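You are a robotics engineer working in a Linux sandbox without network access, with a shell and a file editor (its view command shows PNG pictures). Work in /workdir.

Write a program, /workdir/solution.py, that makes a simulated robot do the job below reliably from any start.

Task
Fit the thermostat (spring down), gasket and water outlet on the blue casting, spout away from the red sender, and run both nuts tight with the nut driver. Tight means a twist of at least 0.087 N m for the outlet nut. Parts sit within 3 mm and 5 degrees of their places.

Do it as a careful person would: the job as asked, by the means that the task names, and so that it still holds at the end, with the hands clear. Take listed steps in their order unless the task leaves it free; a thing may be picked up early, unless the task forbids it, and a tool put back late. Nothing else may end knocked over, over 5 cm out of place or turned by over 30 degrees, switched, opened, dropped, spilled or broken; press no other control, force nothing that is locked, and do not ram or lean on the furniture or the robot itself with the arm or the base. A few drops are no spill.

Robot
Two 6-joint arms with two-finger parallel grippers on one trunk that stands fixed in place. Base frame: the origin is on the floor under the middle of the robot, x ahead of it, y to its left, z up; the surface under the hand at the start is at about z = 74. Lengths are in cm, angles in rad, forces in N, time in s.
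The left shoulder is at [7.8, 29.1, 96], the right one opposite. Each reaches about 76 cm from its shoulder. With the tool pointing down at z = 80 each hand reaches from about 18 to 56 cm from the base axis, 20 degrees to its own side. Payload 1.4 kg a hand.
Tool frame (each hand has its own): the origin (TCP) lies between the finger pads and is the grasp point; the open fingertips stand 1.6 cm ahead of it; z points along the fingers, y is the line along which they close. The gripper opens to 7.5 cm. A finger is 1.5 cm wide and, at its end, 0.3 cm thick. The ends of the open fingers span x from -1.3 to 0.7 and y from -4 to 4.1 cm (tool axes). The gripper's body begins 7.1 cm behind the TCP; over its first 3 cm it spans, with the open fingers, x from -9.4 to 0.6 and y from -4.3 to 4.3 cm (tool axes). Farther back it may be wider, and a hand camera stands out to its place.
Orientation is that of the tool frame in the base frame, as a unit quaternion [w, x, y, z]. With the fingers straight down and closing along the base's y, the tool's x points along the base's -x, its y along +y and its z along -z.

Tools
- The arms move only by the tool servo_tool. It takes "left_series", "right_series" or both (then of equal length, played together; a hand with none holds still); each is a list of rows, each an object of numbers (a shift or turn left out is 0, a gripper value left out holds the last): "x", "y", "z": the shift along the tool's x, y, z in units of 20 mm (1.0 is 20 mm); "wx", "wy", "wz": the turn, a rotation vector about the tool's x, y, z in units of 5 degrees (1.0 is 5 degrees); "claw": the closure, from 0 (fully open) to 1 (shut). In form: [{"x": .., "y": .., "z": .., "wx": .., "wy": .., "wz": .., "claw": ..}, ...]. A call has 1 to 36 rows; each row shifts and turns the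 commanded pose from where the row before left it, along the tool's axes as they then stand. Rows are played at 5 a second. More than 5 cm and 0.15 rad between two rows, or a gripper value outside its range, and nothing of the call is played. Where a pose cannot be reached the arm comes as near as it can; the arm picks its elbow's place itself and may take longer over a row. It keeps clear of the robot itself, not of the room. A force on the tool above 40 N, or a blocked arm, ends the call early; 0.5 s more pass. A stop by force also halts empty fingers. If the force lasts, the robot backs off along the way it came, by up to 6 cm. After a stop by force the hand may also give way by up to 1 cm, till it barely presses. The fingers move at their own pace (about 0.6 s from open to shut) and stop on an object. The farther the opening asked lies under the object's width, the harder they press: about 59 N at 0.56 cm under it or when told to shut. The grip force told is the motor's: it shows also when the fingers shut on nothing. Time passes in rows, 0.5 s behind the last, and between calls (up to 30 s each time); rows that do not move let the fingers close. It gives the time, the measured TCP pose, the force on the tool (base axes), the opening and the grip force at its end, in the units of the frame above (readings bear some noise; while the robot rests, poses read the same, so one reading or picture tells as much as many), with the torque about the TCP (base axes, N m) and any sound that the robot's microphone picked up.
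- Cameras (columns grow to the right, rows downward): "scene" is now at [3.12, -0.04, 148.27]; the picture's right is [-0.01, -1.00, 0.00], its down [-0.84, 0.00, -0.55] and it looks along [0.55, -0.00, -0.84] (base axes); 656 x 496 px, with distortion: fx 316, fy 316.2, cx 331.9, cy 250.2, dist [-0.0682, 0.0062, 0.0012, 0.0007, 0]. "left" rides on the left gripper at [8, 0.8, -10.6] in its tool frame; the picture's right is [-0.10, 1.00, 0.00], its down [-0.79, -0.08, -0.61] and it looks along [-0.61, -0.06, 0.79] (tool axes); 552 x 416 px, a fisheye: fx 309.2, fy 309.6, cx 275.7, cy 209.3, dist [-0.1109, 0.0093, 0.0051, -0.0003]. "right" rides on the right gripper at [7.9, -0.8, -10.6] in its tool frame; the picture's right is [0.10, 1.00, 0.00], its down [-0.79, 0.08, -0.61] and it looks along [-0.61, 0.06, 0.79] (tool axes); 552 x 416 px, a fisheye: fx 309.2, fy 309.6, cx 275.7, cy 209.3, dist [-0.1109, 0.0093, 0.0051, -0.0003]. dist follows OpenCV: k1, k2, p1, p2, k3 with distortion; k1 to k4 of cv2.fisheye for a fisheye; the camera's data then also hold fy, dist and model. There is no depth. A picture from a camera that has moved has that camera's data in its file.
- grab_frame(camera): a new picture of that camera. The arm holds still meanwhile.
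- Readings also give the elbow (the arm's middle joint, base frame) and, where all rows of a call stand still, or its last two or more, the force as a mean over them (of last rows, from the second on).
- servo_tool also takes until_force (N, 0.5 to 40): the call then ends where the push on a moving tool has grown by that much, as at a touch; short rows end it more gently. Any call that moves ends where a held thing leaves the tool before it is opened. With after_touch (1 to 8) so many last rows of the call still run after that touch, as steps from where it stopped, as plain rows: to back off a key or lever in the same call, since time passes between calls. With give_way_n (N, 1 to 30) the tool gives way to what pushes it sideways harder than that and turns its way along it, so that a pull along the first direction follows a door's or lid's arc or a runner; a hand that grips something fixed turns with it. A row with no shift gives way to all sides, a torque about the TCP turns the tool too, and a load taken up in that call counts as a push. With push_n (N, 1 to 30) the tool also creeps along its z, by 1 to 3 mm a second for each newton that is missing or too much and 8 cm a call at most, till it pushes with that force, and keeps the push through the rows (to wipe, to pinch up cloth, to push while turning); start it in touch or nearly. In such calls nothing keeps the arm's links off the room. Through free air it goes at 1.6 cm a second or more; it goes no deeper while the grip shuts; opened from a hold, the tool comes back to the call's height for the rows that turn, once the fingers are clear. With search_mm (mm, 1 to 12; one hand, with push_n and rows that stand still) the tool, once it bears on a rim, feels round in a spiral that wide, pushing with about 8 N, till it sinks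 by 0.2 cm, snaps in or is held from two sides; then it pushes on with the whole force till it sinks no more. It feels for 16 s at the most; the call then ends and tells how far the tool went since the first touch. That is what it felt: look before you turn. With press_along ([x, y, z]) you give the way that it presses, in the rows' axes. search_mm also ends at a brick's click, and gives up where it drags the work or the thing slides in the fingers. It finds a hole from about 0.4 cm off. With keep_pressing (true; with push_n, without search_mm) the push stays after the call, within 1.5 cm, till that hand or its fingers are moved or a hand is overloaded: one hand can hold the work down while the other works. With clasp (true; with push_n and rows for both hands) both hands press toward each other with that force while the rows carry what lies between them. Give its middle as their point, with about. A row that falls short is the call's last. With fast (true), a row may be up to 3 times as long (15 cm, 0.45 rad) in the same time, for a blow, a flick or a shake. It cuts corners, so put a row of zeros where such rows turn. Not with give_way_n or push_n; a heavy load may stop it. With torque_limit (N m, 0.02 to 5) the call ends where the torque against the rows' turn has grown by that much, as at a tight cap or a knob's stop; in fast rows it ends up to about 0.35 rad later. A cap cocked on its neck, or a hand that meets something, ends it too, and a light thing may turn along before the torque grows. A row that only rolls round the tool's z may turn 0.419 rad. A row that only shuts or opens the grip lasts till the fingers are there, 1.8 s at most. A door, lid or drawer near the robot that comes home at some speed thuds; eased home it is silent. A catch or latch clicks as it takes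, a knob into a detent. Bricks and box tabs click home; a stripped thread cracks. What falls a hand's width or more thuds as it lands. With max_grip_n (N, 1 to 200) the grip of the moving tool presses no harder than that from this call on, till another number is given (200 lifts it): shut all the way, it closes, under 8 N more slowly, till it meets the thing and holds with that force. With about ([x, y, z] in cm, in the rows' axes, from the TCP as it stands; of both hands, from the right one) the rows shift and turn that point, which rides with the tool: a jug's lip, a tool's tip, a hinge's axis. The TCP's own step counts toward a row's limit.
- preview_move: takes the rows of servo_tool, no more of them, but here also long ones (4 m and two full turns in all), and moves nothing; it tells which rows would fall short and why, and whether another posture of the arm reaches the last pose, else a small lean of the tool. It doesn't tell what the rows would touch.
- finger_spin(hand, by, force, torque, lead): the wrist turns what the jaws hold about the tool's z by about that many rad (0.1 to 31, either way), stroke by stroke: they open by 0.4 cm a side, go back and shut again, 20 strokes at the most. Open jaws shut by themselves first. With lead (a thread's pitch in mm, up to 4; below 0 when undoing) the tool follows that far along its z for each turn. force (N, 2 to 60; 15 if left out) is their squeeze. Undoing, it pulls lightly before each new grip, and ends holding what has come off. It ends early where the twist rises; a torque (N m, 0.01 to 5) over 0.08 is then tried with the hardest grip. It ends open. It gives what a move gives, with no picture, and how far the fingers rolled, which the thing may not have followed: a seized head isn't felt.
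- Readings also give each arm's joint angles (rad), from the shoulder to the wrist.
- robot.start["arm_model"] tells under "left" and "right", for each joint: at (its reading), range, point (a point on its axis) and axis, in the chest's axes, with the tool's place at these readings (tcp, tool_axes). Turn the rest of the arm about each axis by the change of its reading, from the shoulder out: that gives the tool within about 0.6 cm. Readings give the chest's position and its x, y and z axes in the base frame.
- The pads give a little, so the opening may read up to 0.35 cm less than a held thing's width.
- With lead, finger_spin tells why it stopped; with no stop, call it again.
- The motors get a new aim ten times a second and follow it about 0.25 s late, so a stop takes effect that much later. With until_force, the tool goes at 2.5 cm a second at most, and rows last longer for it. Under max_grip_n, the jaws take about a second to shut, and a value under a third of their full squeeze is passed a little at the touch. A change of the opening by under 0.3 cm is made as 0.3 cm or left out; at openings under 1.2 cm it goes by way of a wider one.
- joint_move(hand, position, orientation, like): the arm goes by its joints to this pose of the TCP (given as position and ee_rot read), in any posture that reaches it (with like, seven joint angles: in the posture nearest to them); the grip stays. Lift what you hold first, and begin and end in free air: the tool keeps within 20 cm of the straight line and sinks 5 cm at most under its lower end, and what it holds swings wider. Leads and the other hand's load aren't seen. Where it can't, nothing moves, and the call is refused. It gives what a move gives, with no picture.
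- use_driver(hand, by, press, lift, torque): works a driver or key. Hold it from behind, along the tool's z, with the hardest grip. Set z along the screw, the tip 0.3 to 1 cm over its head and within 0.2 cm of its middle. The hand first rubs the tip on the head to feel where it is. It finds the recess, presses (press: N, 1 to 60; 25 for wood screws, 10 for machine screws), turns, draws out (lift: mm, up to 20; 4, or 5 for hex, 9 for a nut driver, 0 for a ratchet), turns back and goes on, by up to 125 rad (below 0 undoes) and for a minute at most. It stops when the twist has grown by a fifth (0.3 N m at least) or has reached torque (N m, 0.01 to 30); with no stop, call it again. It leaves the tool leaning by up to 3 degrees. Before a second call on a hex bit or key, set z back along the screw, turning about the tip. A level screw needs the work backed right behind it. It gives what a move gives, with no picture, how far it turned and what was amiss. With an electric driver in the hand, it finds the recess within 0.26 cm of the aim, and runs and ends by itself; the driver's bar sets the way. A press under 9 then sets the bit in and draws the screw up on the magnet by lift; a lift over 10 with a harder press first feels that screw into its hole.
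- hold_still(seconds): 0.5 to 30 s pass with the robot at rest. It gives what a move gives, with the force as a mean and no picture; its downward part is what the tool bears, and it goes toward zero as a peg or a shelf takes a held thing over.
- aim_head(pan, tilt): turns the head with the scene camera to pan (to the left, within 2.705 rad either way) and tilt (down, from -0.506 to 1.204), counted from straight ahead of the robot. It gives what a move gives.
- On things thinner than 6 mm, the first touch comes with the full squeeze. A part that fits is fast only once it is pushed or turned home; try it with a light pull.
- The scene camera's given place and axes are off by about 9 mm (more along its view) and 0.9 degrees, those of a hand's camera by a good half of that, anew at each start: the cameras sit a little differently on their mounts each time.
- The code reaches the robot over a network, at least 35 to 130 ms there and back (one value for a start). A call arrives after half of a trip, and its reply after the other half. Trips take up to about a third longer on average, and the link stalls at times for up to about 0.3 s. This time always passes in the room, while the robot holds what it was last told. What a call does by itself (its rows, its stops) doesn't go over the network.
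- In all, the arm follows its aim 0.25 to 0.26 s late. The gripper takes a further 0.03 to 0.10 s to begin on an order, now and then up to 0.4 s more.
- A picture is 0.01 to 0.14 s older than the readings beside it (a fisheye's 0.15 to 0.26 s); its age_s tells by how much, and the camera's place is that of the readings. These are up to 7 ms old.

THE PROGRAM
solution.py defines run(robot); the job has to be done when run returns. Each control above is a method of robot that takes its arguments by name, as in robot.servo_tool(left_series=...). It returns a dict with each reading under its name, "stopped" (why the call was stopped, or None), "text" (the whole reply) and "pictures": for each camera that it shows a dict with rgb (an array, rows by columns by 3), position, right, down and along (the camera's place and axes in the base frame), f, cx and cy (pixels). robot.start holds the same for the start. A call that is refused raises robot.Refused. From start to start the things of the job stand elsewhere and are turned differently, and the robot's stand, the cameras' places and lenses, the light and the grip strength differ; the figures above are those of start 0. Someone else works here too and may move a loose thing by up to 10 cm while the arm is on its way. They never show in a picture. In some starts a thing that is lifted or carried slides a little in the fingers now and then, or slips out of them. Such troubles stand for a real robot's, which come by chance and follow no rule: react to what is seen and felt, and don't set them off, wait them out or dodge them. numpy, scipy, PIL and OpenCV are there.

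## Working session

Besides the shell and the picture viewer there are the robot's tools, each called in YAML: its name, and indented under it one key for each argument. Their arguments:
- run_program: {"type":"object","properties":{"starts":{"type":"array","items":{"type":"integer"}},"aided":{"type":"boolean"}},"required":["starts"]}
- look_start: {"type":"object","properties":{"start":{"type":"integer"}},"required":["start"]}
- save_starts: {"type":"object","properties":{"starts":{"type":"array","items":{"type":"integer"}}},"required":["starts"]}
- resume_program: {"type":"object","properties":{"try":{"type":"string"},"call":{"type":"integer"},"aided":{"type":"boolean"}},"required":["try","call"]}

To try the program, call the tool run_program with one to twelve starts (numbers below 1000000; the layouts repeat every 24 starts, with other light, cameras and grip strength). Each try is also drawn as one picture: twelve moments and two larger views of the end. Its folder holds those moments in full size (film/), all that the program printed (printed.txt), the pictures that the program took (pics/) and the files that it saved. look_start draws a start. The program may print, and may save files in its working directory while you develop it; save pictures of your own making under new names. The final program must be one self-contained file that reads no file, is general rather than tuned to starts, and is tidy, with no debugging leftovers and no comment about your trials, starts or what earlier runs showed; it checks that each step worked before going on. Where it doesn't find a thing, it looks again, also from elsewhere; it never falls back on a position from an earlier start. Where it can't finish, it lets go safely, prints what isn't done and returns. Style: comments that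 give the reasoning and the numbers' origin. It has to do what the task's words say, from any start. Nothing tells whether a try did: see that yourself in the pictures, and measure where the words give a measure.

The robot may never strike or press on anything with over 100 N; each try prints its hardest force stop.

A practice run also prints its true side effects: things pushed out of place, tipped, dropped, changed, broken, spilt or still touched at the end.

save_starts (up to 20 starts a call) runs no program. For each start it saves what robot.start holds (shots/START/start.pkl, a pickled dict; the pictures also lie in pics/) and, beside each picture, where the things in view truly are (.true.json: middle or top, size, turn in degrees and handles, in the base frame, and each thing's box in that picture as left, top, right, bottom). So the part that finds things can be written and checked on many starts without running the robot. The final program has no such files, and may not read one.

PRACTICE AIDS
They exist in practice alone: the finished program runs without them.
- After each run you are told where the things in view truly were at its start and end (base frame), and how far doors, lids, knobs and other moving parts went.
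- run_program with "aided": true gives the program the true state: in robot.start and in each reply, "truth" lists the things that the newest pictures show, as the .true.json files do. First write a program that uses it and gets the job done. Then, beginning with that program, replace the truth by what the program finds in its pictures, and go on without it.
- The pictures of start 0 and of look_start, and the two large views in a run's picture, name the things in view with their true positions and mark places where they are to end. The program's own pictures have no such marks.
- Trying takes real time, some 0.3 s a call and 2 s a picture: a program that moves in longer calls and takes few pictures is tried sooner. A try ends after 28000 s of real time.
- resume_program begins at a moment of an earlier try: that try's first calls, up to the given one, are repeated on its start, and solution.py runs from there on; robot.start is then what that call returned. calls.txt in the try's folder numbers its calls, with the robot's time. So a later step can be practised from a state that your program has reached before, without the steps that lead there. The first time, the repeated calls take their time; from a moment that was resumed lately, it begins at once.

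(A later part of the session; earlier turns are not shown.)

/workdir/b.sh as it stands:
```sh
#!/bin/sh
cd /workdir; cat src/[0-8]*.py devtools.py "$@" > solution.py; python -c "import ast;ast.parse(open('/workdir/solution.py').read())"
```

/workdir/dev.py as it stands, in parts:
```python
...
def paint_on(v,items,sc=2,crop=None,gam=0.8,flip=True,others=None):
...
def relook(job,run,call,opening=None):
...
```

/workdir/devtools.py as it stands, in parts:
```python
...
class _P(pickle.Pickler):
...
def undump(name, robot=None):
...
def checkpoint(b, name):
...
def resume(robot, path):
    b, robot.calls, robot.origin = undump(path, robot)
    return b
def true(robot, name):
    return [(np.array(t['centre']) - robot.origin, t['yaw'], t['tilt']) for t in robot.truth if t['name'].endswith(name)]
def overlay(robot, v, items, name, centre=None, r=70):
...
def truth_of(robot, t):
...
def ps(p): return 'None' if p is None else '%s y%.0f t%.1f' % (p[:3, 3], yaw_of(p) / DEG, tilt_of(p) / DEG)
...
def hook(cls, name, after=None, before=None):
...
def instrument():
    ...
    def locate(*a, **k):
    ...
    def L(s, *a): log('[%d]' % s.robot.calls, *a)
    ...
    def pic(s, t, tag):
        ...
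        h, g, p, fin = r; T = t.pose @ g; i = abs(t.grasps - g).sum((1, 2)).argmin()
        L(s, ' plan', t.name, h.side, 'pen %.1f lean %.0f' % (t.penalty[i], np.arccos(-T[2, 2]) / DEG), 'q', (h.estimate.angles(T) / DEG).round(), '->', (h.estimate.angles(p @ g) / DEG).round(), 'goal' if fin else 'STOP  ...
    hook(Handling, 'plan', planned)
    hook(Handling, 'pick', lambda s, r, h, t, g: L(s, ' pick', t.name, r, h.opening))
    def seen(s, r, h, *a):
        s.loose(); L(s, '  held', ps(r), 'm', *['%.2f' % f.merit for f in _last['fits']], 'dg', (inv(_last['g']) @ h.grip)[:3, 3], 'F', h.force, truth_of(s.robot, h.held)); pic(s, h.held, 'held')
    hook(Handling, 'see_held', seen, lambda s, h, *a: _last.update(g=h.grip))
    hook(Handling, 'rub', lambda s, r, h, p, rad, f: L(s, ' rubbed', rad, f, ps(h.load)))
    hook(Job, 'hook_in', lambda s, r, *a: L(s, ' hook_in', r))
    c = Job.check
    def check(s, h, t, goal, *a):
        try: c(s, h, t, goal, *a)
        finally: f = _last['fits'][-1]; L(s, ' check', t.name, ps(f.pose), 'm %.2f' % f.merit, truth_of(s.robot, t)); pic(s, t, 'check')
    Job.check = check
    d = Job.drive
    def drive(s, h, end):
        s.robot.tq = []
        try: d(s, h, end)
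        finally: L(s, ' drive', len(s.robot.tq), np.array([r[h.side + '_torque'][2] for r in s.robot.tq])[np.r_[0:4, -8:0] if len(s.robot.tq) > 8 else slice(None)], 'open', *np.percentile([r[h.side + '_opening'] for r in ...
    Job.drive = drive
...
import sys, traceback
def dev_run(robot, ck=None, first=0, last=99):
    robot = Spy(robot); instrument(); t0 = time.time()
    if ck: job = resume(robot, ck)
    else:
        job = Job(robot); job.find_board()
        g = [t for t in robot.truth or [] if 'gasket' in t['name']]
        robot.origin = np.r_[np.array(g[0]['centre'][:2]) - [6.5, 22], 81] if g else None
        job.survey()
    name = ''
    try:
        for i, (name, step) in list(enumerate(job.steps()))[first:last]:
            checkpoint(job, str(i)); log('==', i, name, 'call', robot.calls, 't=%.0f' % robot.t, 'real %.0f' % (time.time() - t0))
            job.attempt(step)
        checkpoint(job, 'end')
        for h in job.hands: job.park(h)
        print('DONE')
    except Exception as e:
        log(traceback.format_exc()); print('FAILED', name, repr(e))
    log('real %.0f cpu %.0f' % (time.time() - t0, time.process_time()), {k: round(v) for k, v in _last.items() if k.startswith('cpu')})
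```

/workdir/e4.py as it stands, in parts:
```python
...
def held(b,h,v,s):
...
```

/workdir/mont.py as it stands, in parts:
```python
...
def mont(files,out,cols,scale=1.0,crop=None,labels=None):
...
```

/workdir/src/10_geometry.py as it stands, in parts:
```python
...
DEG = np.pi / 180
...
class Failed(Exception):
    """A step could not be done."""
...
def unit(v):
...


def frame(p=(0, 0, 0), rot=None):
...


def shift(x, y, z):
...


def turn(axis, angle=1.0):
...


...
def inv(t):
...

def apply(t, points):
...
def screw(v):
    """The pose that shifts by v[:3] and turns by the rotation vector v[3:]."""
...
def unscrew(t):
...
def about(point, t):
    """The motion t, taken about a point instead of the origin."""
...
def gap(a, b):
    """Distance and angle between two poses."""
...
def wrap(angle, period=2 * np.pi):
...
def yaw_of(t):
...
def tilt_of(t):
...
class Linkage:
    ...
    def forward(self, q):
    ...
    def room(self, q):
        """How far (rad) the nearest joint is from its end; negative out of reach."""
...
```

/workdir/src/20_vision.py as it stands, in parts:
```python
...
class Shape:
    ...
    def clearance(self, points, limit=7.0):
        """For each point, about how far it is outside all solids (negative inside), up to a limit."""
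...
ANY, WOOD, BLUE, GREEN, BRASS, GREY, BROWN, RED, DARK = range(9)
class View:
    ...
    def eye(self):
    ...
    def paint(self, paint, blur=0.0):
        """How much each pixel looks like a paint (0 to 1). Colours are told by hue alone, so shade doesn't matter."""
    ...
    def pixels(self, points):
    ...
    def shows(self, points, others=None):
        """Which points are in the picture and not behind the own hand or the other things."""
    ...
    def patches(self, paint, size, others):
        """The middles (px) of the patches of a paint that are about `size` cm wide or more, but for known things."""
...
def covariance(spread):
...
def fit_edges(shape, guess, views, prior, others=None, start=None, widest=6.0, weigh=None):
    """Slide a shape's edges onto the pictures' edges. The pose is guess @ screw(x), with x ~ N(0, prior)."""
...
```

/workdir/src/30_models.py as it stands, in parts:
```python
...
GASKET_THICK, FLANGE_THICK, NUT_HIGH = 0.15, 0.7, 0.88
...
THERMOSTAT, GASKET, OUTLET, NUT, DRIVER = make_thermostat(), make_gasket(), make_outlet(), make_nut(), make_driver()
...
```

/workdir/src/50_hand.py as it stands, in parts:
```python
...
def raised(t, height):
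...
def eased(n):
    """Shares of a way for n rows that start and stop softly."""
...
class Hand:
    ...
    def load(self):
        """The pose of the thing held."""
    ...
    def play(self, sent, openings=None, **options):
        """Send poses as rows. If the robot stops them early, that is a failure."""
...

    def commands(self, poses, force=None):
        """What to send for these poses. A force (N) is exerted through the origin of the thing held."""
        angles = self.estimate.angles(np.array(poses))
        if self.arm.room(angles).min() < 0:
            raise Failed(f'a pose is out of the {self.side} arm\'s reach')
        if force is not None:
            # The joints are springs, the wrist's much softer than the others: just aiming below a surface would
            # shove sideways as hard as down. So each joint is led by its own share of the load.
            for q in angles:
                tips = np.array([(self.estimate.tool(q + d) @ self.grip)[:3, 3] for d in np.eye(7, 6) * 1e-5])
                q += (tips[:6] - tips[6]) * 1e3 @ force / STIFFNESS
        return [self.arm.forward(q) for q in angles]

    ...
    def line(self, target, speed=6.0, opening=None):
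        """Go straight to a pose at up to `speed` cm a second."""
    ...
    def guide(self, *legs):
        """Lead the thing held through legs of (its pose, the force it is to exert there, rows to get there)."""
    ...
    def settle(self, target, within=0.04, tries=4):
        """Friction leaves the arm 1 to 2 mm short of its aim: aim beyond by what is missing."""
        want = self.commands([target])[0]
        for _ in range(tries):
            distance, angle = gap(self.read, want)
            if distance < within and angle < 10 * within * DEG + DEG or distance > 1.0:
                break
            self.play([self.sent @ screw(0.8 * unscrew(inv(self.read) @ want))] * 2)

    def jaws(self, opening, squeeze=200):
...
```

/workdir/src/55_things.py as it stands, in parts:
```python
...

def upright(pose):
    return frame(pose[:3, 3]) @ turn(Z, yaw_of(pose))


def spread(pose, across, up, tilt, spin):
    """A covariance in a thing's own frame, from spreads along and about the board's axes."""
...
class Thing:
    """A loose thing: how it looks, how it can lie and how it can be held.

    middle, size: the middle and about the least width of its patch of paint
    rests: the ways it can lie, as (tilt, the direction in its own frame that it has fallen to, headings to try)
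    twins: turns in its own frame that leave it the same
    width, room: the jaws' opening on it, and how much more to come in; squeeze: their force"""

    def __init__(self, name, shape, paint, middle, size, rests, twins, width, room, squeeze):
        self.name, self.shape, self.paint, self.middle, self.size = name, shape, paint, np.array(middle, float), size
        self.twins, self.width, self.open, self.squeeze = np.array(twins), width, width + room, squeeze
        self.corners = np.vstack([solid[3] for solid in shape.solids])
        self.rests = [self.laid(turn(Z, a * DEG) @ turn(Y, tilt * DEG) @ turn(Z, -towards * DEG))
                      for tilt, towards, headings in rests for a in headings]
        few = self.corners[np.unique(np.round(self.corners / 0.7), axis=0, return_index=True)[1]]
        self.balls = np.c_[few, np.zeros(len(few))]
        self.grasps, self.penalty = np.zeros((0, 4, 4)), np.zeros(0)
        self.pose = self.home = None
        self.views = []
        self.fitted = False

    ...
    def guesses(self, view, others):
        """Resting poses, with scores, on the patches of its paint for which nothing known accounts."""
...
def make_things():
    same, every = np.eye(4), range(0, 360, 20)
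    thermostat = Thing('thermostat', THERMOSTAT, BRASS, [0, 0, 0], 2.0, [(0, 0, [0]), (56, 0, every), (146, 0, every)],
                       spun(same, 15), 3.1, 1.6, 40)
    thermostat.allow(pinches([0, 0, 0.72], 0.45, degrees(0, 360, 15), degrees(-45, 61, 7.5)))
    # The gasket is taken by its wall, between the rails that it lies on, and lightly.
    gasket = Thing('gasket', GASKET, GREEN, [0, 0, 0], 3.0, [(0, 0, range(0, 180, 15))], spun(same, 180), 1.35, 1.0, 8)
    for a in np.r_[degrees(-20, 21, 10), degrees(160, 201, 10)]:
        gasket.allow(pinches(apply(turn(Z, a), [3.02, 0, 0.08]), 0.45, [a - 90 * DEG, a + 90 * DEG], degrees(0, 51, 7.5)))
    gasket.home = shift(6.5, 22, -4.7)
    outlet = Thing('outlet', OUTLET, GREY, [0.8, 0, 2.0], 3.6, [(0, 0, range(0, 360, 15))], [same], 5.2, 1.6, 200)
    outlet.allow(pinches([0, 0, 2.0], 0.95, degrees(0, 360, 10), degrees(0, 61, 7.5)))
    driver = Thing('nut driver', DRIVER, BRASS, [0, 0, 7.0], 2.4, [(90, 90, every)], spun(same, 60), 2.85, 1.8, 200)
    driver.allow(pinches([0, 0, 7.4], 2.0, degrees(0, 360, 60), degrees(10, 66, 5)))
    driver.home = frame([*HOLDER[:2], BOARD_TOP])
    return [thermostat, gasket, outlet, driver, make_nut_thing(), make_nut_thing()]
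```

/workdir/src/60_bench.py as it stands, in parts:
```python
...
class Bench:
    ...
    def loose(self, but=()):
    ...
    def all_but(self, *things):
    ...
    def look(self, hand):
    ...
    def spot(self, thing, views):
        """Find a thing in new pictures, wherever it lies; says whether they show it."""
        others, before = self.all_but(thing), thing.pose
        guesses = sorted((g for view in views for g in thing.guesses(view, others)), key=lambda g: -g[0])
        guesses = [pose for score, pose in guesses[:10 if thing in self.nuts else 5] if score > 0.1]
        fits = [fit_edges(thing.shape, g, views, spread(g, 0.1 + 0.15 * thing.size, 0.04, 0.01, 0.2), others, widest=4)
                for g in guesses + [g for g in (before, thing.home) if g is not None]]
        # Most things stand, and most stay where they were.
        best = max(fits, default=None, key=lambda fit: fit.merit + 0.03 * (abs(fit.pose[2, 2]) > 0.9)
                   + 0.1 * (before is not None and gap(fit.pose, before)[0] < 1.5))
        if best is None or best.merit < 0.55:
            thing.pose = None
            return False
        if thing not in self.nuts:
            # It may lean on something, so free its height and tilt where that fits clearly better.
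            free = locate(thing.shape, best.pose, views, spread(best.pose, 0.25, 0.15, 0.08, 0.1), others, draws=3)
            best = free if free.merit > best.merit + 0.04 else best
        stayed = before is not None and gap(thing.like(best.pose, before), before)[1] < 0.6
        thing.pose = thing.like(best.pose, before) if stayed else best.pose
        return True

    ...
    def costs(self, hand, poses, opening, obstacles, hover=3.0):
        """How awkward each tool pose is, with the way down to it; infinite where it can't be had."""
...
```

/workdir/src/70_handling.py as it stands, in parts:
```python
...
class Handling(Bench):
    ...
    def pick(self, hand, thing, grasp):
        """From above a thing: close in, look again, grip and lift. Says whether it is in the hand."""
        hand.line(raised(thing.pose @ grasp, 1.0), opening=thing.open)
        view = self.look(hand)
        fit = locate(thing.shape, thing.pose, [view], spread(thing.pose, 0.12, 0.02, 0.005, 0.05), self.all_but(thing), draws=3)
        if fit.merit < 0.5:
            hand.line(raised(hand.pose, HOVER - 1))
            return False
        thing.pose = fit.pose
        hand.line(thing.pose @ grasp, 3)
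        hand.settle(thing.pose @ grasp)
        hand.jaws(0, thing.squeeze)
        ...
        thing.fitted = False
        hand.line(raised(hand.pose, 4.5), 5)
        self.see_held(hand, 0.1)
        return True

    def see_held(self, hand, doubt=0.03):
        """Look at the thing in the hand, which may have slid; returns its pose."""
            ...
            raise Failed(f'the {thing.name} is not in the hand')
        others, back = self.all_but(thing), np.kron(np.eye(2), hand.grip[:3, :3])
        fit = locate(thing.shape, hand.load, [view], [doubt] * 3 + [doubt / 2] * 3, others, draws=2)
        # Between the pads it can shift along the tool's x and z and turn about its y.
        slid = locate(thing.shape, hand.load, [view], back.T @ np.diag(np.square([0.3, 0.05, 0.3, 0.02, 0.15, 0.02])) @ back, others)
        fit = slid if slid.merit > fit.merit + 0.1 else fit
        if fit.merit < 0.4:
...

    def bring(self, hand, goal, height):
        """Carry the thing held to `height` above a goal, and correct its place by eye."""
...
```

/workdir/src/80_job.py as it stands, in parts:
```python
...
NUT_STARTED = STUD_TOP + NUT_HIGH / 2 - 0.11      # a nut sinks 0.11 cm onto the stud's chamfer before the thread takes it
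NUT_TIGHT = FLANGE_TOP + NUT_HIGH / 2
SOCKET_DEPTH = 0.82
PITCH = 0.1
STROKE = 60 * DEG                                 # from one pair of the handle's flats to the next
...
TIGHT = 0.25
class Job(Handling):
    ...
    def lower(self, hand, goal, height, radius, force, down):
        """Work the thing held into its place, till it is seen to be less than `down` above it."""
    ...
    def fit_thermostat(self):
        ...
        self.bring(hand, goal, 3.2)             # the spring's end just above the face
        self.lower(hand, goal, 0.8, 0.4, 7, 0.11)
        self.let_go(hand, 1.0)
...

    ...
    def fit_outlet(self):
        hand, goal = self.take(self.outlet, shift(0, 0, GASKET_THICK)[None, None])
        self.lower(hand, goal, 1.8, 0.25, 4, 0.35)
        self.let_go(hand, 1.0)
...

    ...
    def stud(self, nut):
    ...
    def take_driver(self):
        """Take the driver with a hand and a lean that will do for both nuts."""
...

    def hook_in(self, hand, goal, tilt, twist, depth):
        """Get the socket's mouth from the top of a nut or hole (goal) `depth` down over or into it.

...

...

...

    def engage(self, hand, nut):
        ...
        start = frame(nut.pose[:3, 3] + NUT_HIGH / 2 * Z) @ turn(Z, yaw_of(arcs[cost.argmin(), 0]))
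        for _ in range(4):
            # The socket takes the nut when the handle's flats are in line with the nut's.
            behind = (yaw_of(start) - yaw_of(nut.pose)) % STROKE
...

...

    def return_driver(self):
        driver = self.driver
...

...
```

```bash
cd /workdir && head -32 runs/024_start2/log.txt | cut -c1-200; head -24 runs/024_start13/log.txt | cut -c1-200; cat t22.py; cat tab.py | head -20
```

```text
[6]   look jump left [-0.28 -1.2   0.02] 0.82
[13]   look jump right [-0.73 -0.63 -0.09] 0.76
[17]  spot nut driver [ -3.55 -29.05  -5.48] y27 t0.4  true [ -3.5 -29.   -0.6] y0 t0
[17]  spot gasket [ 6.49 22.04 -4.72] y0 t0.2  true [ 6.5 22.  -4.6] y0 t0
[17]  spot thermostat [-14.34  -2.13  -4.37] y-1 t0.2  true [-14.3  -2.1  -5.2] y-100 t0
[17]  spot outlet [  9.15 -18.24  -5.61] y-9 t0.2  true [ 10.4 -18.4  -1.8] y-9 t0
[17]  spot nut [-11.93   2.99  -6.52] y21 t0.0  true [-11.9   3.   -6.6] y144 t0
[17]  spot nut [-11.94   2.97  -6.52] y28 t0.0  true [-11.9   3.   -6.6] y144 t0
== 0 the thermostat call 17 t=35 real 40
[17]  plan thermostat left pen 0.0 lean 30 q [-44.  30.  28. -85.  -3.  -4.] -> [-32.  43.  -7. -64.  -1.  -1.] goal
[20]   look jump left [-0.27  0.37  0.02] 0.79
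[20]  spot thermostat [-14.46  -2.11  -4.36] y-3 t0.4  true [-14.3  -2.1  -5.2] y-100 t0
[20]  plan thermostat left pen 0.0 lean 30 q [-44.  31.  26. -84.  -5.  -6.] -> [-32.  44.  -9. -63.  -1.  -1.] goal
[30]   held [-14.42  -1.98  -0.1 ] y-3 t2.1 m 0.87 0.87 dg [-0.   -0.    0.05] F [ 0.1 -0.4 -4.4]  true [-14.3  -2.   -0.9] y-102 t1
[30]  pick thermostat True 2.86
[32]   held [-0.14  0.1   5.24] y15 t0.5 m 0.87 0.87 dg [ 0.01 -0.01 -0.  ] F [ 0.1 -0.6  1.9]  true [-0.1  0.1  4.5] y-84 t1
[34]   held [-0.03  0.17  3.04] y15 t0.2 m 0.86 0.86 dg [ 0.  0. -0.] F [-5.4  3.6 -1.1]  true [0.  0.2 2.3] y-84 t1
[38]   held [-0.03  0.18  0.64] y15 t0.8 m 0.88 0.88 dg [-0.01 -0.01  0.  ] F [0.5 0.4 1.4]  true [0.  0.2 0. ] y-84 t1
[42]  rubbed 0.4 7 [-0.03  0.18 -0.34] y15 t0.3
[43]   held [ 0.07  0.05 -0.18] y15 t0.1 m 0.78 0.84 dg [ 0.01 -0.01  0.05] F [ 4.1 -2.8  8.7]  true [ 0.   0.1 -0.9] y-85 t0
[47]  check thermostat [ 0.04  0.07 -0.17] y15 t0.8 m 0.98  true [ 0.   0.1 -0.9] y-85 t0
== 1 the gasket call 47 t=97 real 101
[47]  plan gasket left pen 0.0 lean 22 q [ -5.  53. -16. -45. -23. -66.] -> [-32.  48. -20. -45. -16. -38.] goal
[49]   POOR LOOK left 0.60 658
[49]  spot gasket [ 6.53 22.03 -4.62] y-0 t0.1  true [ 6.5 22.  -4.6] y0 t0
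[49]  plan gasket left pen 0.0 lean 23 q [ -5.  53. -15. -45. -23. -66.] -> [-33.  49. -20. -45. -16. -38.] goal
[51]   POOR LOOK left 0.59 574
[59]   held [ 6.51 22.32 -0.31] y7 t0.2 m 0.89 0.88 dg [-0.14  0.28  0.03] F [ 7.8 -0.3 -1.2]  true [ 6.5 22.2 -0.4] y6 t0
[59]  pick gasket True 1.21
[61]   held [-0.05  0.02  4.3 ] y0 t0.0 m 0.82 0.81 dg [-0.01  0.02  0.01] F [-0.9  0.3  2.2]  true [0.  0.  4.3] y0 t0
[63]   held [0.05 0.02 2.12] y0 t0.2 m 0.77 0.77 dg [-0.01  0.    0.01] F [-3.6  1.8  0.9]  true [0.1 0.  2.1] y0 t1
[67]  rubbed 0.2 1.5 [-0.06  0.04  0.5 ] y-0 t0.4
[6]   look jump left [-0.74  2.09 -0.  ] 0.84
[10]   look jump left [-0.11  0.17 -0.16] 0.80
[13]   look jump right [-1.14  2.1   0.02] 0.83
[17]  spot nut driver None  true [ -3.5 -29.   -0.6] y0 t0
[17]  spot gasket [ 6.52 22.04 -4.74] y0 t0.3  true [ 6.5 22.  -4.6] y0 t0
[17]  spot thermostat [-12.55  15.18  -4.4 ] y3 t0.4  true [-12.5  15.2  -5.2] y-127 t0
[17]  spot outlet [  5.52 -20.05  -5.58] y-0 t0.2  true [  6.9 -20.   -1.8] y0 t0
[17]  spot nut [-12.05  -8.1   -6.51] y57 t0.0  true [-12.   -8.1  -6.6] y58 t0
[17]  spot nut [-13.84 -18.43  -6.55] y32 t0.0  true [-13.8 -18.5  -6.6] y-31 t0
== 0 the thermostat call 17 t=35 real 39
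[17]  plan thermostat left pen 0.0 lean 22 q [-22.  18.  43. -85.  -3.  -5.] -> [-34.  47. -16. -55.   1.   3.] goal
[20]  spot thermostat [-12.63  15.19  -4.4 ] y2 t0.4  true [-12.5  15.2  -5.2] y-127 t0
[20]  plan thermostat left pen 0.0 lean 30 q [-22.  15.  50. -96.  -4.  -6.] -> [-34.  41.  -4. -69.   1.   2.] goal
[30]   held [-12.79  15.36   0.11] y3 t1.4 m 0.89 0.90 dg [-0.05  0.04  0.02] F [ 1.5 -0.7 -3. ]  true [-12.6  15.4  -0.7] y-127 t1
[30]  pick thermostat True 2.94
[32]   held [-0.36  0.04  5.04] y-1 t1.1 m 0.90 0.90 dg [ 0.   -0.   -0.01] F [1.5 1.6 1.8]  true [-0.4  0.   4.3] y-131 t0
[34]   held [-0.26 -0.06  2.93] y-0 t0.5 m 0.90 0.90 dg [ 0.01 -0.02 -0.  ] F [ 2.9 -1.9 -1. ]  true [-0.3 -0.1  2.2] y-131 t0
[38]   held [-0.18 -0.01  0.69] y-0 t0.3 m 0.90 0.90 dg [-0.  0.  0.] F [-4.3  2.6  0.3]  true [-0.2  0.   0. ] y-131 t1
[42]  rubbed 0.4 7 [-0.2   0.02 -0.37] y-0 t0.4
[43]   held [-0.06  0.02 -0.17] y-0 t0.1 m 0.87 0.89 dg [ 0.01 -0.01  0.04] F [ 3.  -3.   7.4]  true [-0.1  0.  -0.9] y-129 t0
[47]  check thermostat [-0.03  0.01 -0.19] y-0 t0.3 m 0.97  true [-0.1  0.  -0.9] y-129 t0
== 1 the gasket call 47 t=95 real 95
[47]  plan gasket left pen 0.0 lean 22 q [ -6.  49.  -9. -52. -20. -63.] -> [-34.  45. -14. -51. -13. -34.] goal
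[49]   look jump left [ 0.09 -0.29  0.19] 0.64
from dev import *
WOODS=np.stack(np.meshgrid(np.arange(-7,19.),np.arange(-32,33.,1),[BOARD_TOP+.05]),-1).reshape(-1,3)
def spot(b,thing,views,known=()):
    others=b.all_but(thing)
    guesses=[g for v in views for s,g in thing.guesses(v,others)[:4] if s>.1]
    fits=[fit_edges(thing.shape,g,views,thing.spread(g,.15*thing.size+.1,.05,.01,.2),others,widest=4) for g in list(known)+guesses]
    return sorted(fits,key=lambda f:-f.share*min(1,f.count/40))
for n,b,vs,tp in surveys():
    if sys.argv[1:] and n not in sys.argv[1:]: continue
    b.things=make_things(); b.thermostat,b.gasket,b.outlet,b.driver,*b.nuts=b.things
    for v in vs: v.whiten(WOODS[~CASTING.hides(WOODS,v.eye)])
    for t in [b.driver,b.gasket,b.thermostat,b.outlet]+b.nuts:
        t0=time.time()
        known={'gasket':[shift(6.5,22,-4.7)],'nut driver':[frame(HOLDER-3*Z)]}.get(t.name,[])
        fs=spot(b,t,vs[1:],known)
        if not fs: print(n,t.name,'none'); continue
        f=fs[0]; t.pose=f.pose
        tt=min([(np.linalg.norm(p[:3,3]-f.pose[:3,3]),i) for i,(a,p,_) in enumerate(tp) if a==t.name])[1]; _,p,tilt=tp[tt]
        riv=[g for g in fs if gap(t.like(g.pose,f.pose),f.pose)[0]>.4 or gap(t.like(g.pose,f.pose),f.pose)[1]>.4]
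        print(f'{n:>2} {t.name:11} {f.share:.2f} {f.count:4d} n={len(fs):2d} rival {riv[0].share if riv else 0:.2f}',(f.pose[:3,3]-p[:3,3]).round(2),'tilt %.0f/%d'%(tilt_of(f.pose)/DEG,tilt),'yaw %.0f'%(yaw_of(inv(p)@t.like(f.pose,p))/DEG),'%.1fs'%(time.time()-t0))
import json,pickle,glob,os
for s in sorted(int(x) for x in os.listdir('shots')):
    th={}
    for c in ['scene','left','right']:
        for t in json.load(open(f'shots/{s}/pics/000_{c}.true.json'))['things']:
            th[(t['name'],tuple(t['centre']))]=t
    d=pickle.load(open(f'shots/{s}/start.pkl','rb'))
    print('--',s,d['left_position'],d['right_position'],d['head pan, tilt'])
    for k in sorted(th):
        t=th[k]; print('    %-24s'%t['name'],t['centre'],t['size'],t['yaw'],t['tilt'],t['foot_top_z'],{a:b for a,b in t.items() if a not in('name','centre','size','yaw','tilt','foot_top_z','box')} or '')
```

```bash
cd /workdir && cat > t26.py <<'EOF'
from dev import *
run='runs/024_start2'
job,n,o=undump(run+'/ck_4.pkl'); ims=[]
P=np.array([-8.7,-17,-5.06]); nut=job.nuts[1]; nut.pose=None
for c in (13,15,17,130,135,138):
    try: h,v=relook(job,run,c,7.5 if c!=130 else 2.1)
    except ValueError: continue
    uv=v.pixels(P); others=job.all_but(nut)
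    g=nut.guesses(v,others)
    print(c,v.fit and round(v.fit.share,2),uv,np.linalg.norm(v.eye-P),v.shows(P,others),[u.round() for u in v.patches(BRASS,.5,others)],[(round(s,2),p[:3,3].round(1)) for s,p in sorted(g,key=lambda g:-g[0])[:2]])
    a=paint_on(v,[(NUT,frame(P)@turn(Z,-2*DEG))],5,(uv,25),others=others)
    x,y=np.clip(uv.astype(int),25,[526,390]); m=cv2.resize((v.paint(BRASS)[y-25:y+25,x-25:x+25]*255).astype(np.uint8),(250,250))[::-1,::-1]
    ims.append(np.vstack([a,np.dstack([m]*3)]))
    f=fit_edges(NUT,frame(P),[v],spread(frame(P),.17,.04,.01,.2),others,widest=4); print('   fit',f.merit,f.share,f.count)
mont(ims,'v/m.png',6,1)
EOF
python t26.py
```

```text
13 0.62 [152.37  60.79] 27.69100595030579 [ True] [array([152.,  61.]), array([304., 248.])] [(np.float32(0.78), array([ -8.7, -17. ,  -5.1])), (np.float32(0.76), array([ -8.7, -17. ,  -5.1]))]
   fit 1.0 1.0 25
15 0.83 [301.35 139.42] 29.309329239781626 [ True] [array([301., 140.])] [(np.float32(0.75), array([ -8.7, -17. ,  -5.1])), (np.float32(0.74), array([ -8.7, -17. ,  -5.1]))]
   fit 0.7112299465240641 0.8636363636363636 22
17 0.72 [335.18 -15.54] 23.414898133985464 [False] [] []
   fit 0.0 0.0 0
130 0.76 [ 133.52 -333.04] 11.387062963846061 [False] [array([107., 209.])] [(np.float32(0.27), array([ 2.9, 14.8, -5. ])), (np.float32(0.26), array([ 3. , 15. , -5.1]))]
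   fit 0.0 0.0 0
135 0.8 [160.33 229.79] 40.12003351386279 [ True] [] []
   fit 0.46119649695379644 0.8711489386905044 17
138 0.76 [153.6   49.93] 27.684531385567038 [ True] [array([153.,  50.]), array([294., 247.])] [(np.float32(0.77), array([ -8.7, -17. ,  -5.1])), (np.float32(0.75), array([ -8.7, -17. ,  -5.1]))]
   fit 0.93562385210913 0.93562385210913 25
```

View /workdir/v/m.png

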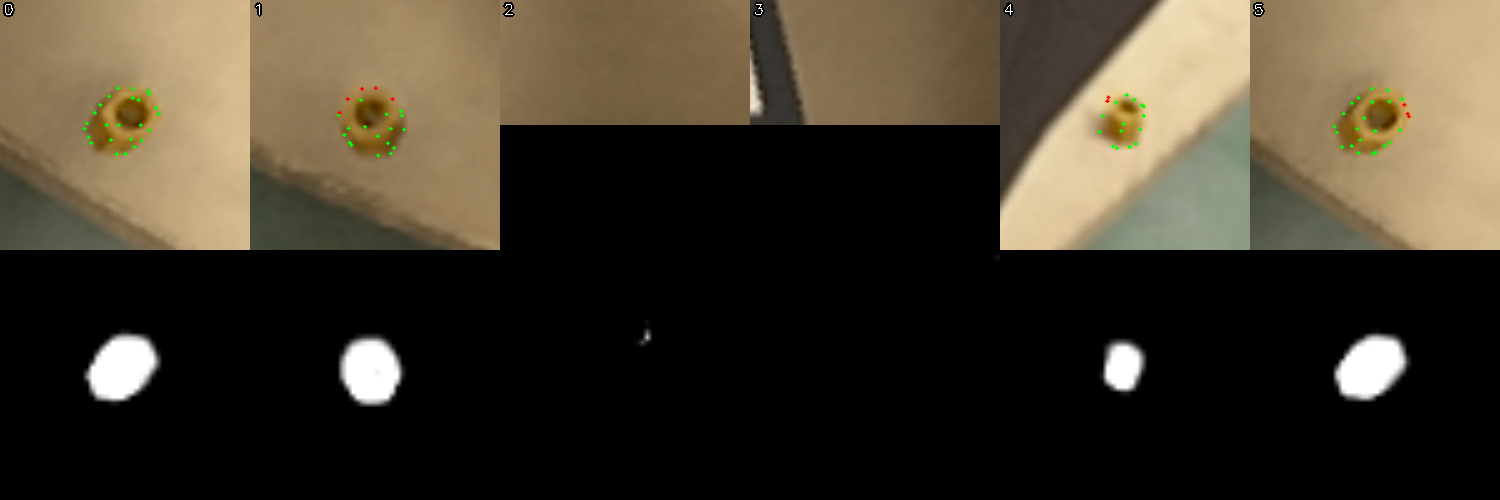

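```bash
cd /workdir && python - <<'EOF'
import re
def sub(f,a,b,n=1):
    s=open(f).read(); assert s.count(a)>=1,(f,a); open(f,'w').write(s.replace(a,b) if n==0 else s.replace(a,b,n))
H='src/50_hand.py'
sub(H,'''    def commands(self, poses, force=None):
        """What to send for these poses. A force (N) is exerted through the origin of the thing held."""
        angles = self.estimate.angles(np.array(poses))
        if self.arm.room(angles).min() < 0:
            raise Failed(f'a pose is out of the {self.side} arm\\'s reach')
        if force is not None:
''','''    def commands(self, poses, force=0 * Z):
        """What to send for these poses. The thing held is borne, and exerts a force (N) through its origin."""
        angles = self.estimate.angles(np.array(poses))
        if self.arm.room(angles).min() < 0:
            raise Failed(f'a pose is out of the {self.side} arm\\'s reach')
        if self.held:
            force = force + self.held.weight * Z
''')
sub(H,"want = self.commands([target])[0]\n        for _ in range(tries)","want = self.arm.forward(self.estimate.angles(target))\n        for _ in range(tries)")
T='src/55_things.py'
sub(T,'''def upright(pose):
    return frame(pose[:3, 3]) @ turn(Z, yaw_of(pose))


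''','')
sub(T,'''squeeze: their force"""''','''squeeze: their force
    weight: in N, from how far the arm sags with it"""''')
sub(T,"twins, width, room, squeeze):","twins, width, room, squeeze, weight=0.0):")
sub(T,"        self.views = []\n","")
sub(T,"        self.corners = np.vstack","        self.weight = weight\n        self.corners = np.vstack")
sub(T,"3.1, 1.6, 40)","3.1, 1.6, 40, 0.7)")
sub(T,"5.2, 1.6, 200)","5.2, 1.6, 200, 1.6)")
sub(T,"2.85, 1.8, 200)","2.85, 1.8, 200, 1.2)")
B='src/60_bench.py'
sub(B,'''        guesses = [pose for score, pose in guesses[:10 if thing in self.nuts else 5] if score > 0.1]
''','''        taken = self.loose([thing])
        guesses = [pose for score, pose in guesses if score > 0.1 and taken.clearance(apply(pose, thing.middle)) > 0]
''')
sub(B,"for g in guesses + [g for g in (before, thing.home) if g is not None]]","for g in guesses[:10 if thing in self.nuts else 5] + [g for g in (before, thing.home) if g is not None]]")
G='src/70_handling.py'
sub(G,'''        others, back = self.all_but(thing), np.kron(np.eye(2), hand.grip[:3, :3])
        fit = locate(thing.shape, hand.load, [view], [doubt] * 3 + [doubt / 2] * 3, others, draws=2)
        # Between the pads it can shift along the tool's x and z and turn about its y.
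        slid = locate(thing.shape, hand.load, [view], back.T @ np.diag(np.square([0.3, 0.05, 0.3, 0.02, 0.15, 0.02])) @ back, others)
''','''        others = self.all_but(thing)
        rates = np.stack([unscrew(inv(hand.grip) @ screw(1e-4 * d) @ hand.grip) * 1e4 for d in np.eye(6)], 1)
        fit = locate(thing.shape, hand.load, [view], rates @ covariance([doubt] * 3 + [doubt / 3] * 3) @ rates.T, others, draws=2)
        # Between the pads it can shift along the tool's x and z and turn about its y.
        slid = locate(thing.shape, hand.load, [view], rates @ covariance([0.3, 0.05, 0.3, 0.02, 0.15, 0.02]) @ rates.T, others)
''')
sub(G,'''        hand.line(raised(hand.pose, 4.5), 5)
        self.see_held(hand, 0.1)
        return True
''','''        if thing is self.driver and tilt_of(thing.pose) < 0.2:
            self.draw_up(hand)
        hand.line(raised(hand.pose, 4.5 - (hand.load - thing.pose)[2, 3]), 5)
        self.see_held(hand, 0.1)
        return True

    def draw_up(self, hand):
        """A socket binds on a nut under the least twist, and would lift the casting: pull lightly and wiggle."""
        start = hand.load
        for wiggle in degrees(2, 9, 2):
            hand.guide(*[(raised(start, 0.2 * k) @ turn(Z, -wiggle * (-1) ** k), 1.5 * Z, 2) for k in range(1, 7)])
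            if hand.load[2, 3] > start[2, 3] + 0.9:
                return
        raise Failed('the nut driver is stuck')
''')
J='src/80_job.py'
s=open(J).read()
a=s.index('    def hook_in'); b=s.index('    def return_driver')
s=s[:a]+'''    def hook_in(self, hand, goal, tilt, twists, aside):
        """Get the socket's mouth from the top of a nut or hole (goal) down over or into it.

        Tilted, its low rim drops over the edge even when some millimetres off; drawn along it centres itself."""
        back = -unit((goal @ inv(hand.grip))[:3, 2] * [1, 1, 0])

        def pose(along, up, tilt, twist=0.0):
            return frame((along + aside) * back + up * Z) @ about(goal[:3, 3], turn(np.cross(Z, back), tilt)) @ goal @ turn(Z, twist)

        self.bring(hand, pose(0.25, 0, tilt), 0.8)
        hand.guide((pose(0.25, -0.3, tilt), 0 * Z, 5), (pose(0.25, -0.3, tilt), -1.5 * Z, 3), (pose(0, -0.3, tilt), -2 * Z - back, 5),
                   (pose(0, -0.3, 0), -3 * Z - 0.5 * back, 8), *[(pose(0, -0.6, 0, twist), -3 * Z, 5) for twist in twists],
                   (pose(-aside, -1.1, 0, twists[-1]), -Z, 4))
        reached = self.see_held(hand, 0.05)
        return reached[2, 3] < goal[2, 3] - 0.45 and np.hypot(*(reached - goal)[:2, 3]) < 0.45

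    def see_nut(self, hand, nut):
        """See how far down its stud a nut is, and how it is turned."""
        view, others = self.look(hand), self.all_but(nut)
        fits = [fit_edges(NUT, shift(*nut.pose[:2, 3], z) @ turn(Z, a), [view], [0.04, 0.04, 0.08, 0.005, 0.005, 0.15], others, widest=3)
                for a in degrees(0, 60, 15) for z in np.linspace(NUT_TIGHT, NUT_STARTED, 4)]
        best = max(fits, key=lambda fit: fit.merit)
        if best.merit < 0.5:
            raise Failed('a nut can\\'t be made out on its stud')
        nut.pose = shift(*nut.pose[:2, 3], best.pose[2, 3]) @ turn(Z, yaw_of(best.pose))

    def engage(self, hand, nut):
        """Set the socket on a nut; returns the driver's pose at the end of a stroke."""
        arcs = self.arcs(self.stud(nut))
        cost = self.costs(hand, arcs @ inv(hand.grip), self.driver.open, self.all_but(self.driver) + self.room).max(1)
        if np.isinf(cost.min()):
            raise Failed('there is no room to turn the nut driver')
        start = arcs[cost.argmin(), 0]
        # The hand's camera is unsure of the distance to the mouth, so later tries aim nearer and farther.
        for aside in (0, -0.3, 0.3, 0):
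            # The socket takes the nut when their flats are in line.
            behind = (yaw_of(start) - yaw_of(nut.pose)) % STROKE
            top = frame(nut.pose[:3, 3] + NUT_HIGH / 2 * Z) @ turn(Z, yaw_of(start) - behind)
            if self.hook_in(hand, top, 9 * DEG, [8 * DEG, -15 * DEG], aside):
                return raised(top, -SOCKET_DEPTH) @ turn(Z, behind - max(behind + 15 * DEG, 70 * DEG))
            # It may have dragged the nut round.
            self.draw_up(hand)
            hand.line(raised(top, 2.5) @ inv(hand.grip), 3)
            self.see_nut(hand, nut)
        raise Failed('the socket does not go over the nut')

    def arc(self, hand, pose, start, end):
        """What to send to turn the driver from one angle to another."""
        rows = eased(2 + int(abs(end - start) / 0.1))
        return hand.commands([pose @ turn(Z, start + s * (end - start)) @ inv(hand.grip) for s in rows])

    def drive(self, hand, nut, end):
        """Turn the nut down stroke by stroke till it is tight. The driver stands on the nut while the jaws go back."""
        driver = self.driver
        hand.held, driver.pose = None, end
        hand.play(self.arc(hand, end, wrap(yaw_of(hand.load) - yaw_of(end)), 0))
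        hand.grip = inv(min(driver.grasps, key=lambda g: gap(g, inv(hand.grip))[1]))
        torques = []
        for _ in range(round((NUT_STARTED - NUT_TIGHT) / PITCH * 6) + 8):
            back = [hand.sent] * 3 + self.arc(hand, end, 0, STROKE)
            ahead = back[-1:] * 5 + self.arc(hand, end, STROKE, STROKE / 2)
            hand.play(back + ahead, [driver.open] * (len(back) + 1) + [0] * (len(ahead) - 1), max_grip_n=200)
            for rest in ([], self.arc(hand, end, STROKE / 2, 0)):
                if rest:
                    hand.play(rest)
                if abs(hand.opening - driver.width) > 0.45:
                    raise Failed('the nut driver is not between the fingers')
                if hand.torque[2] > TIGHT + min(0.2, np.median(torques) if len(torques) > 5 else 0.2):
                    return
                torques.append(hand.torque[2])
            end = raised(end, -PITCH / 6)
        raise Failed('a nut does not come tight')

    def tighten(self, nut):
        driver = self.driver
        hand = next((hand for hand in self.hands if hand.held is driver), None) or self.take_driver()
        self.drive(hand, nut, self.engage(hand, nut))
        self.release(hand, nut)

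    def release(self, hand, nut):
        driver = self.driver
        # Letting go takes the twist off the socket.
        nut.pose = shift(*nut.pose[:2, 3], NUT_TIGHT) @ turn(Z, yaw_of(hand.load) + 4 * DEG)
        driver.pose = raised(nut.pose, NUT_HIGH / 2 - SOCKET_DEPTH)
        hand.jaws(driver.open)
        if not self.pick(hand, driver, inv(hand.grip)):
            raise Failed('the nut driver could not be taken off the nut')
        self.check(hand, nut, nut.pose, 0.2, 0.22, 12)

'''+s[b:]
s=s.replace('''        for _ in range(4):
            if self.hook_in(hand, top, 12 * DEG, 0, 1.2):''','''        for aside in (0, -0.3, 0.3, 0):
            if self.hook_in(hand, top, 12 * DEG, [0], aside):''')
s=s.replace("self.lower(hand, goal, 0.8, 0.4, 7, 0.11)","self.lower(hand, goal, 0.8, 0.4, 7.5, 0.11)").replace("self.lower(hand, goal, 1.8, 0.25, 4, 0.35)","self.lower(hand, goal, 1.8, 0.25, 5, 0.35)")
open(J,'w').write(s)
D='devtools.py'
sub(D,'''    b, robot.calls, robot.origin = undump(path, robot)
''','''    b, robot.calls, robot.origin = undump(path, robot)
    for t, n in zip(b.things, make_things()):
        n.pose, n.fitted = t.pose, t.fitted; t.__dict__.update(n.__dict__)
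''')
sub(D,'''    def drive(s, h, end):
        s.robot.tq = []
        try: d(s, h, end)
''','''    def drive(s, h, nut, end):
        s.robot.tq = []
        try: d(s, h, nut, end); tq = s.robot.tq; s.robot.tq = None; checkpoint(s, 'driven%d' % s.nuts.index(nut)); s.robot.tq = tq
''')
sub(D,"    hook(Job, 'hook_in'","    hook(Handling, 'draw_up', lambda s, r, h: L(s, ' drawn up', ps(h.load), 'F', h.force))\n    hook(Job, 'see_nut', lambda s, r, h, n: (L(s, ' see_nut', ps(n.pose), truth_of(s.robot, n)), pic(s, n, 'see')))\n    hook(Job, 'hook_in'")
sub(D,"def dev_run(robot, ck=None, first=0, last=99):","def dev_run(robot, ck=None, first=0, last=99, prep=None):")
sub(D,"    name = ''\n    try:\n","    name = ''\n    try:\n        if prep: prep(job)\n")
EOF
cat > x.py <<'EOF'
def run(robot):
    n = 2 if abs(robot.start['time_s'] - 322.9) < 1 else 13
    def prep(job): job.driver.pose = job.driver.home
    dev_run(robot, f'/workdir/runs/024_start{n}/ck_5.pkl', 5, prep=prep)
EOF
./b.sh x.py
```

```text
(no output)
```

resume_program:
  try: "024_start2"
  call: 164
  aided: true

```text
start 2: the program ran to its end; ended at 1181 s after 238 calls; force stops 0; side effects: th driver is still touched; picture: runs/025_start2/film.png
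truly, at the start (base frame, cm): brass wax thermostat middle [35.2, -0.1, 75.8], turned 169.0 degrees; outlet gasket middle [56.0, 24.0, 76.4], turned -90.0 degrees; water outlet middle [59.9, -16.4, 79.2], turned -99.0 degrees; outlet nut middle [37.6, 5.0, 74.4], turned 54.0 degrees; outlet nut middle [40.8, -15.0, 75.9], turned 28.0 degrees; stubby nut driver middle [46.0, -27.0, 80.4], turned -90.0 degrees; water jacket casting middle [48.7, 3.0, 79.0], turned -90.0 degrees; thermostat parts board middle [54.5, 2.0, 76.2], turned -90.0 degrees
truly, at the end (base frame, cm): brass wax thermostat middle [49.0, 0.1, 80.1], turned -174.0 degrees; outlet gasket middle [49.0, 0.1, 81.1], turned -89.0 degrees; water outlet middle [50.3, -0.1, 84.9], turned -89.0 degrees; outlet nut middle [48.9, 4.6, 82.3], turned -17.0 degrees; outlet nut middle [49.0, -4.6, 82.3], turned 72.0 degrees; stubby nut driver middle [51.8, -4.7, 86.9], turned -49.0 degrees; water jacket casting middle [48.1, 1.0, 79.0], turned -90.0 degrees; thermostat parts board middle [54.0, 0.1, 76.2], turned -90.0 degrees; thermostat leaflet middle [81.0, 2.0, 87.3], turned -90.0 degrees
Trying again, since the nut driver is stuck.
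Trying again, since the nut driver is stuck.
Trying again, since the nut driver is stuck.
FAILED tightening the right nut Failed('the nut driver is stuck')
```

```bash
cd /workdir; cut -c1-200 runs/025_start2/log.txt | grep -v "^  *File\|^    \|\^\^" | head -80
```

```text
== 5 tightening the left nut call 164 t=0 real 1
[164]  plan nut driver right pen 0.0 lean 50 q [   6.   16.   50. -115.   -4.   -1.] -> [ 33.  44. -20. -63.  35.  37.] goal
[166]  spot nut driver [ -3.75 -28.97  -5.63] y-4 t4.3  true [ -3.5 -29.   -0.6] y0 t0
[166]  plan nut driver right pen 0.0 lean 46 q [   7.   17.   45. -106.   -8.   -5.] -> [ 33.  44. -20. -62.  34.  37.] goal
[174]  drawn up [ -3.59 -28.94  -4.52] y-4 t3.7 F [-1.4 -0.7 -4.4]
[176]   held [ -3.36 -28.92  -1.21] y-4 t1.0 m 0.71 0.57 dg [ 0.22 -0.11  0.1 ] F [ 1.1 -1.1 -3. ]  true [ -3.4 -28.9   3.7] y-2 t1
[176]  pick nut driver True 2.69
[178]   held [-0.53  4.32  4.64] y21 t8.3 m 0.47 0.45 dg [0.   0.02 0.  ] F [-0.6 -0.4  2.7]  true [-1.2  4.   9.5] y22 t9
[180]   held [-0.36  4.58  3.34] y21 t8.9 m 0.41 0.47 dg [ 0.01  0.   -0.  ] F [0.  0.6 1.4]  true [-1.1  4.2  8.2] y22 t9
[184]   held [0.02 4.68 1.5 ] y6 t0.3 m 0.46 0.43 dg [0.01 0.01 0.  ] F [3.5 5.3 6. ]  true [-0.1  4.6  6.4] y6 t1
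[184]  hook_in True
[257]  drive 73 [0.   0.12 0.07 0.04 0.08 0.07 0.08 0.05 0.11 0.04 0.14 0.42] open 2.69 2.7 2.74
[260]   look jump right [-0.2   0.06 -0.15] 0.73
[268]  drawn up [0.82 4.64 1.97] y2 t0.5 F [-6.8 -7.7 -2.1]
[270]   held [1.16 4.58 4.91] y2 t0.7 m 0.82 0.82 dg [-0.06  0.06  0.06] F [-4.1 -4.3 -3.7]  true [1.2 4.4 9.8] y4 t1
[270]  pick nut driver True 2.74
[271]  check nut [0.02 4.67 1.32] y11 t0.4 m 0.97  true [0.1 4.6 1.3] y72 t0
== 6 tightening the right nut call 271 t=696 real 626
[273]   held [-0.27 -5.35  4.49] y20 t8.3 m 0.68 0.66 dg [-0.02 -0.01  0.01] F [-0.6  2.   1.6]  true [-0.9 -5.6  9.3] y22 t9
[275]   held [ 0.16 -5.12  2.78] y20 t8.9 m 0.50 0.62 dg [ 0.01 -0.   -0.01] F [ 0.1 -0.5  1.5]  true [-0.6 -5.4  7.6] y22 t9
[279]   look jump right [-0.17  0.18  0.15] 0.75
[279]   held [ 0.05 -4.55  1.51] y6 t0.3 m 0.86 0.88 dg [-0.11 -0.01  0.  ] F [-7.5 -1.1  9.3]  true [ 0.1 -4.6  6.4] y6 t0
[279]  hook_in True
[364]  drive 85 [0.12 0.14 0.09 0.11 0.14 0.14 0.12 0.14 0.1  0.18 0.24 0.51] open 2.7 2.72 3.09
[373]  RECOVER the nut driver is stuck
[376]   look jump right [-0.24  0.4   0.04] 0.63
[376]   held [ 0.2  -4.61  1.28] y67 t12.5 m 0.10 0.55 dg [ 0.47 -0.15 -0.1 ] F [-3.2  9.2 -6.4]  true [-0.2 -5.7  6. ] y66 t7
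[378]   POOR LOOK right None
[378]   held [ 0.   -5.44  1.33] y67 t9.6 m 0.64 0.67 dg [-0.  0. -0.] F [-1.3  3.7 -6.4]  true [-0.3 -6.3  6.2] y66 t5
[380]   POOR LOOK right None
[380]   held [-0.21 -5.46  0.53] y52 t3.0 m 0.73 0.78 dg [ 0.09  0.   -0.03] F [-6.8 -6.4 20.8]  true [ 0.  -5.9  5.9] y49 t5
[380]  hook_in False
[384]  RECOVER the nut driver is stuck
[387]   POOR LOOK right None
[387]   held [-0.32 -6.39  1.02] y64 t7.2 m 0.66 0.68 dg [ 0.04  0.09 -0.03] F [3.9 2.4 1.2]  true [-0.6 -7.   5.9] y63 t5
[389]   POOR LOOK right None
[389]   held [-0.62 -6.35  0.55] y51 t4.3 m 0.77 0.79 dg [-0.27  0.04  0.01] F [-13.4  -9.5  22.9]  true [-0.2 -6.4  5.9] y49 t5
[389]  hook_in False
[393]  RECOVER the nut driver is stuck
[396]   POOR LOOK right None
[396]   held [ 0.76 -6.12  1.55] y65 t9.1 m 0.70 0.70 dg [ 0.12 -0.02 -0.03] F [-0.4  0.1  0.4]  true [ 0.3 -6.6  6.5] y63 t10
[398]   POOR LOOK right None
[398]   held [ 1.41 -5.39  0.61] y51 t1.9 m 0.78 0.78 dg [ 0.05  0.04 -0.  ] F [-1.  -1.7 10.2]  true [ 1.3 -5.5  5.8] y49 t3
[398]  hook_in False
Traceback (most recent call last):
<run_path>.Failed: the nut driver is stuck

real 1613 cpu 21 {'cpu_costs': 0, 'cpu_plan': 0, 'cpu_travel': 0, 'cpu_look': 10, 'cpu_spot': 0, 'cpu_draw_up': 0, 'cpu_see_held': 12, 'cpu_pick': 3, 'cpu_hook_in': 11, 'cpu_recover': 0}
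```

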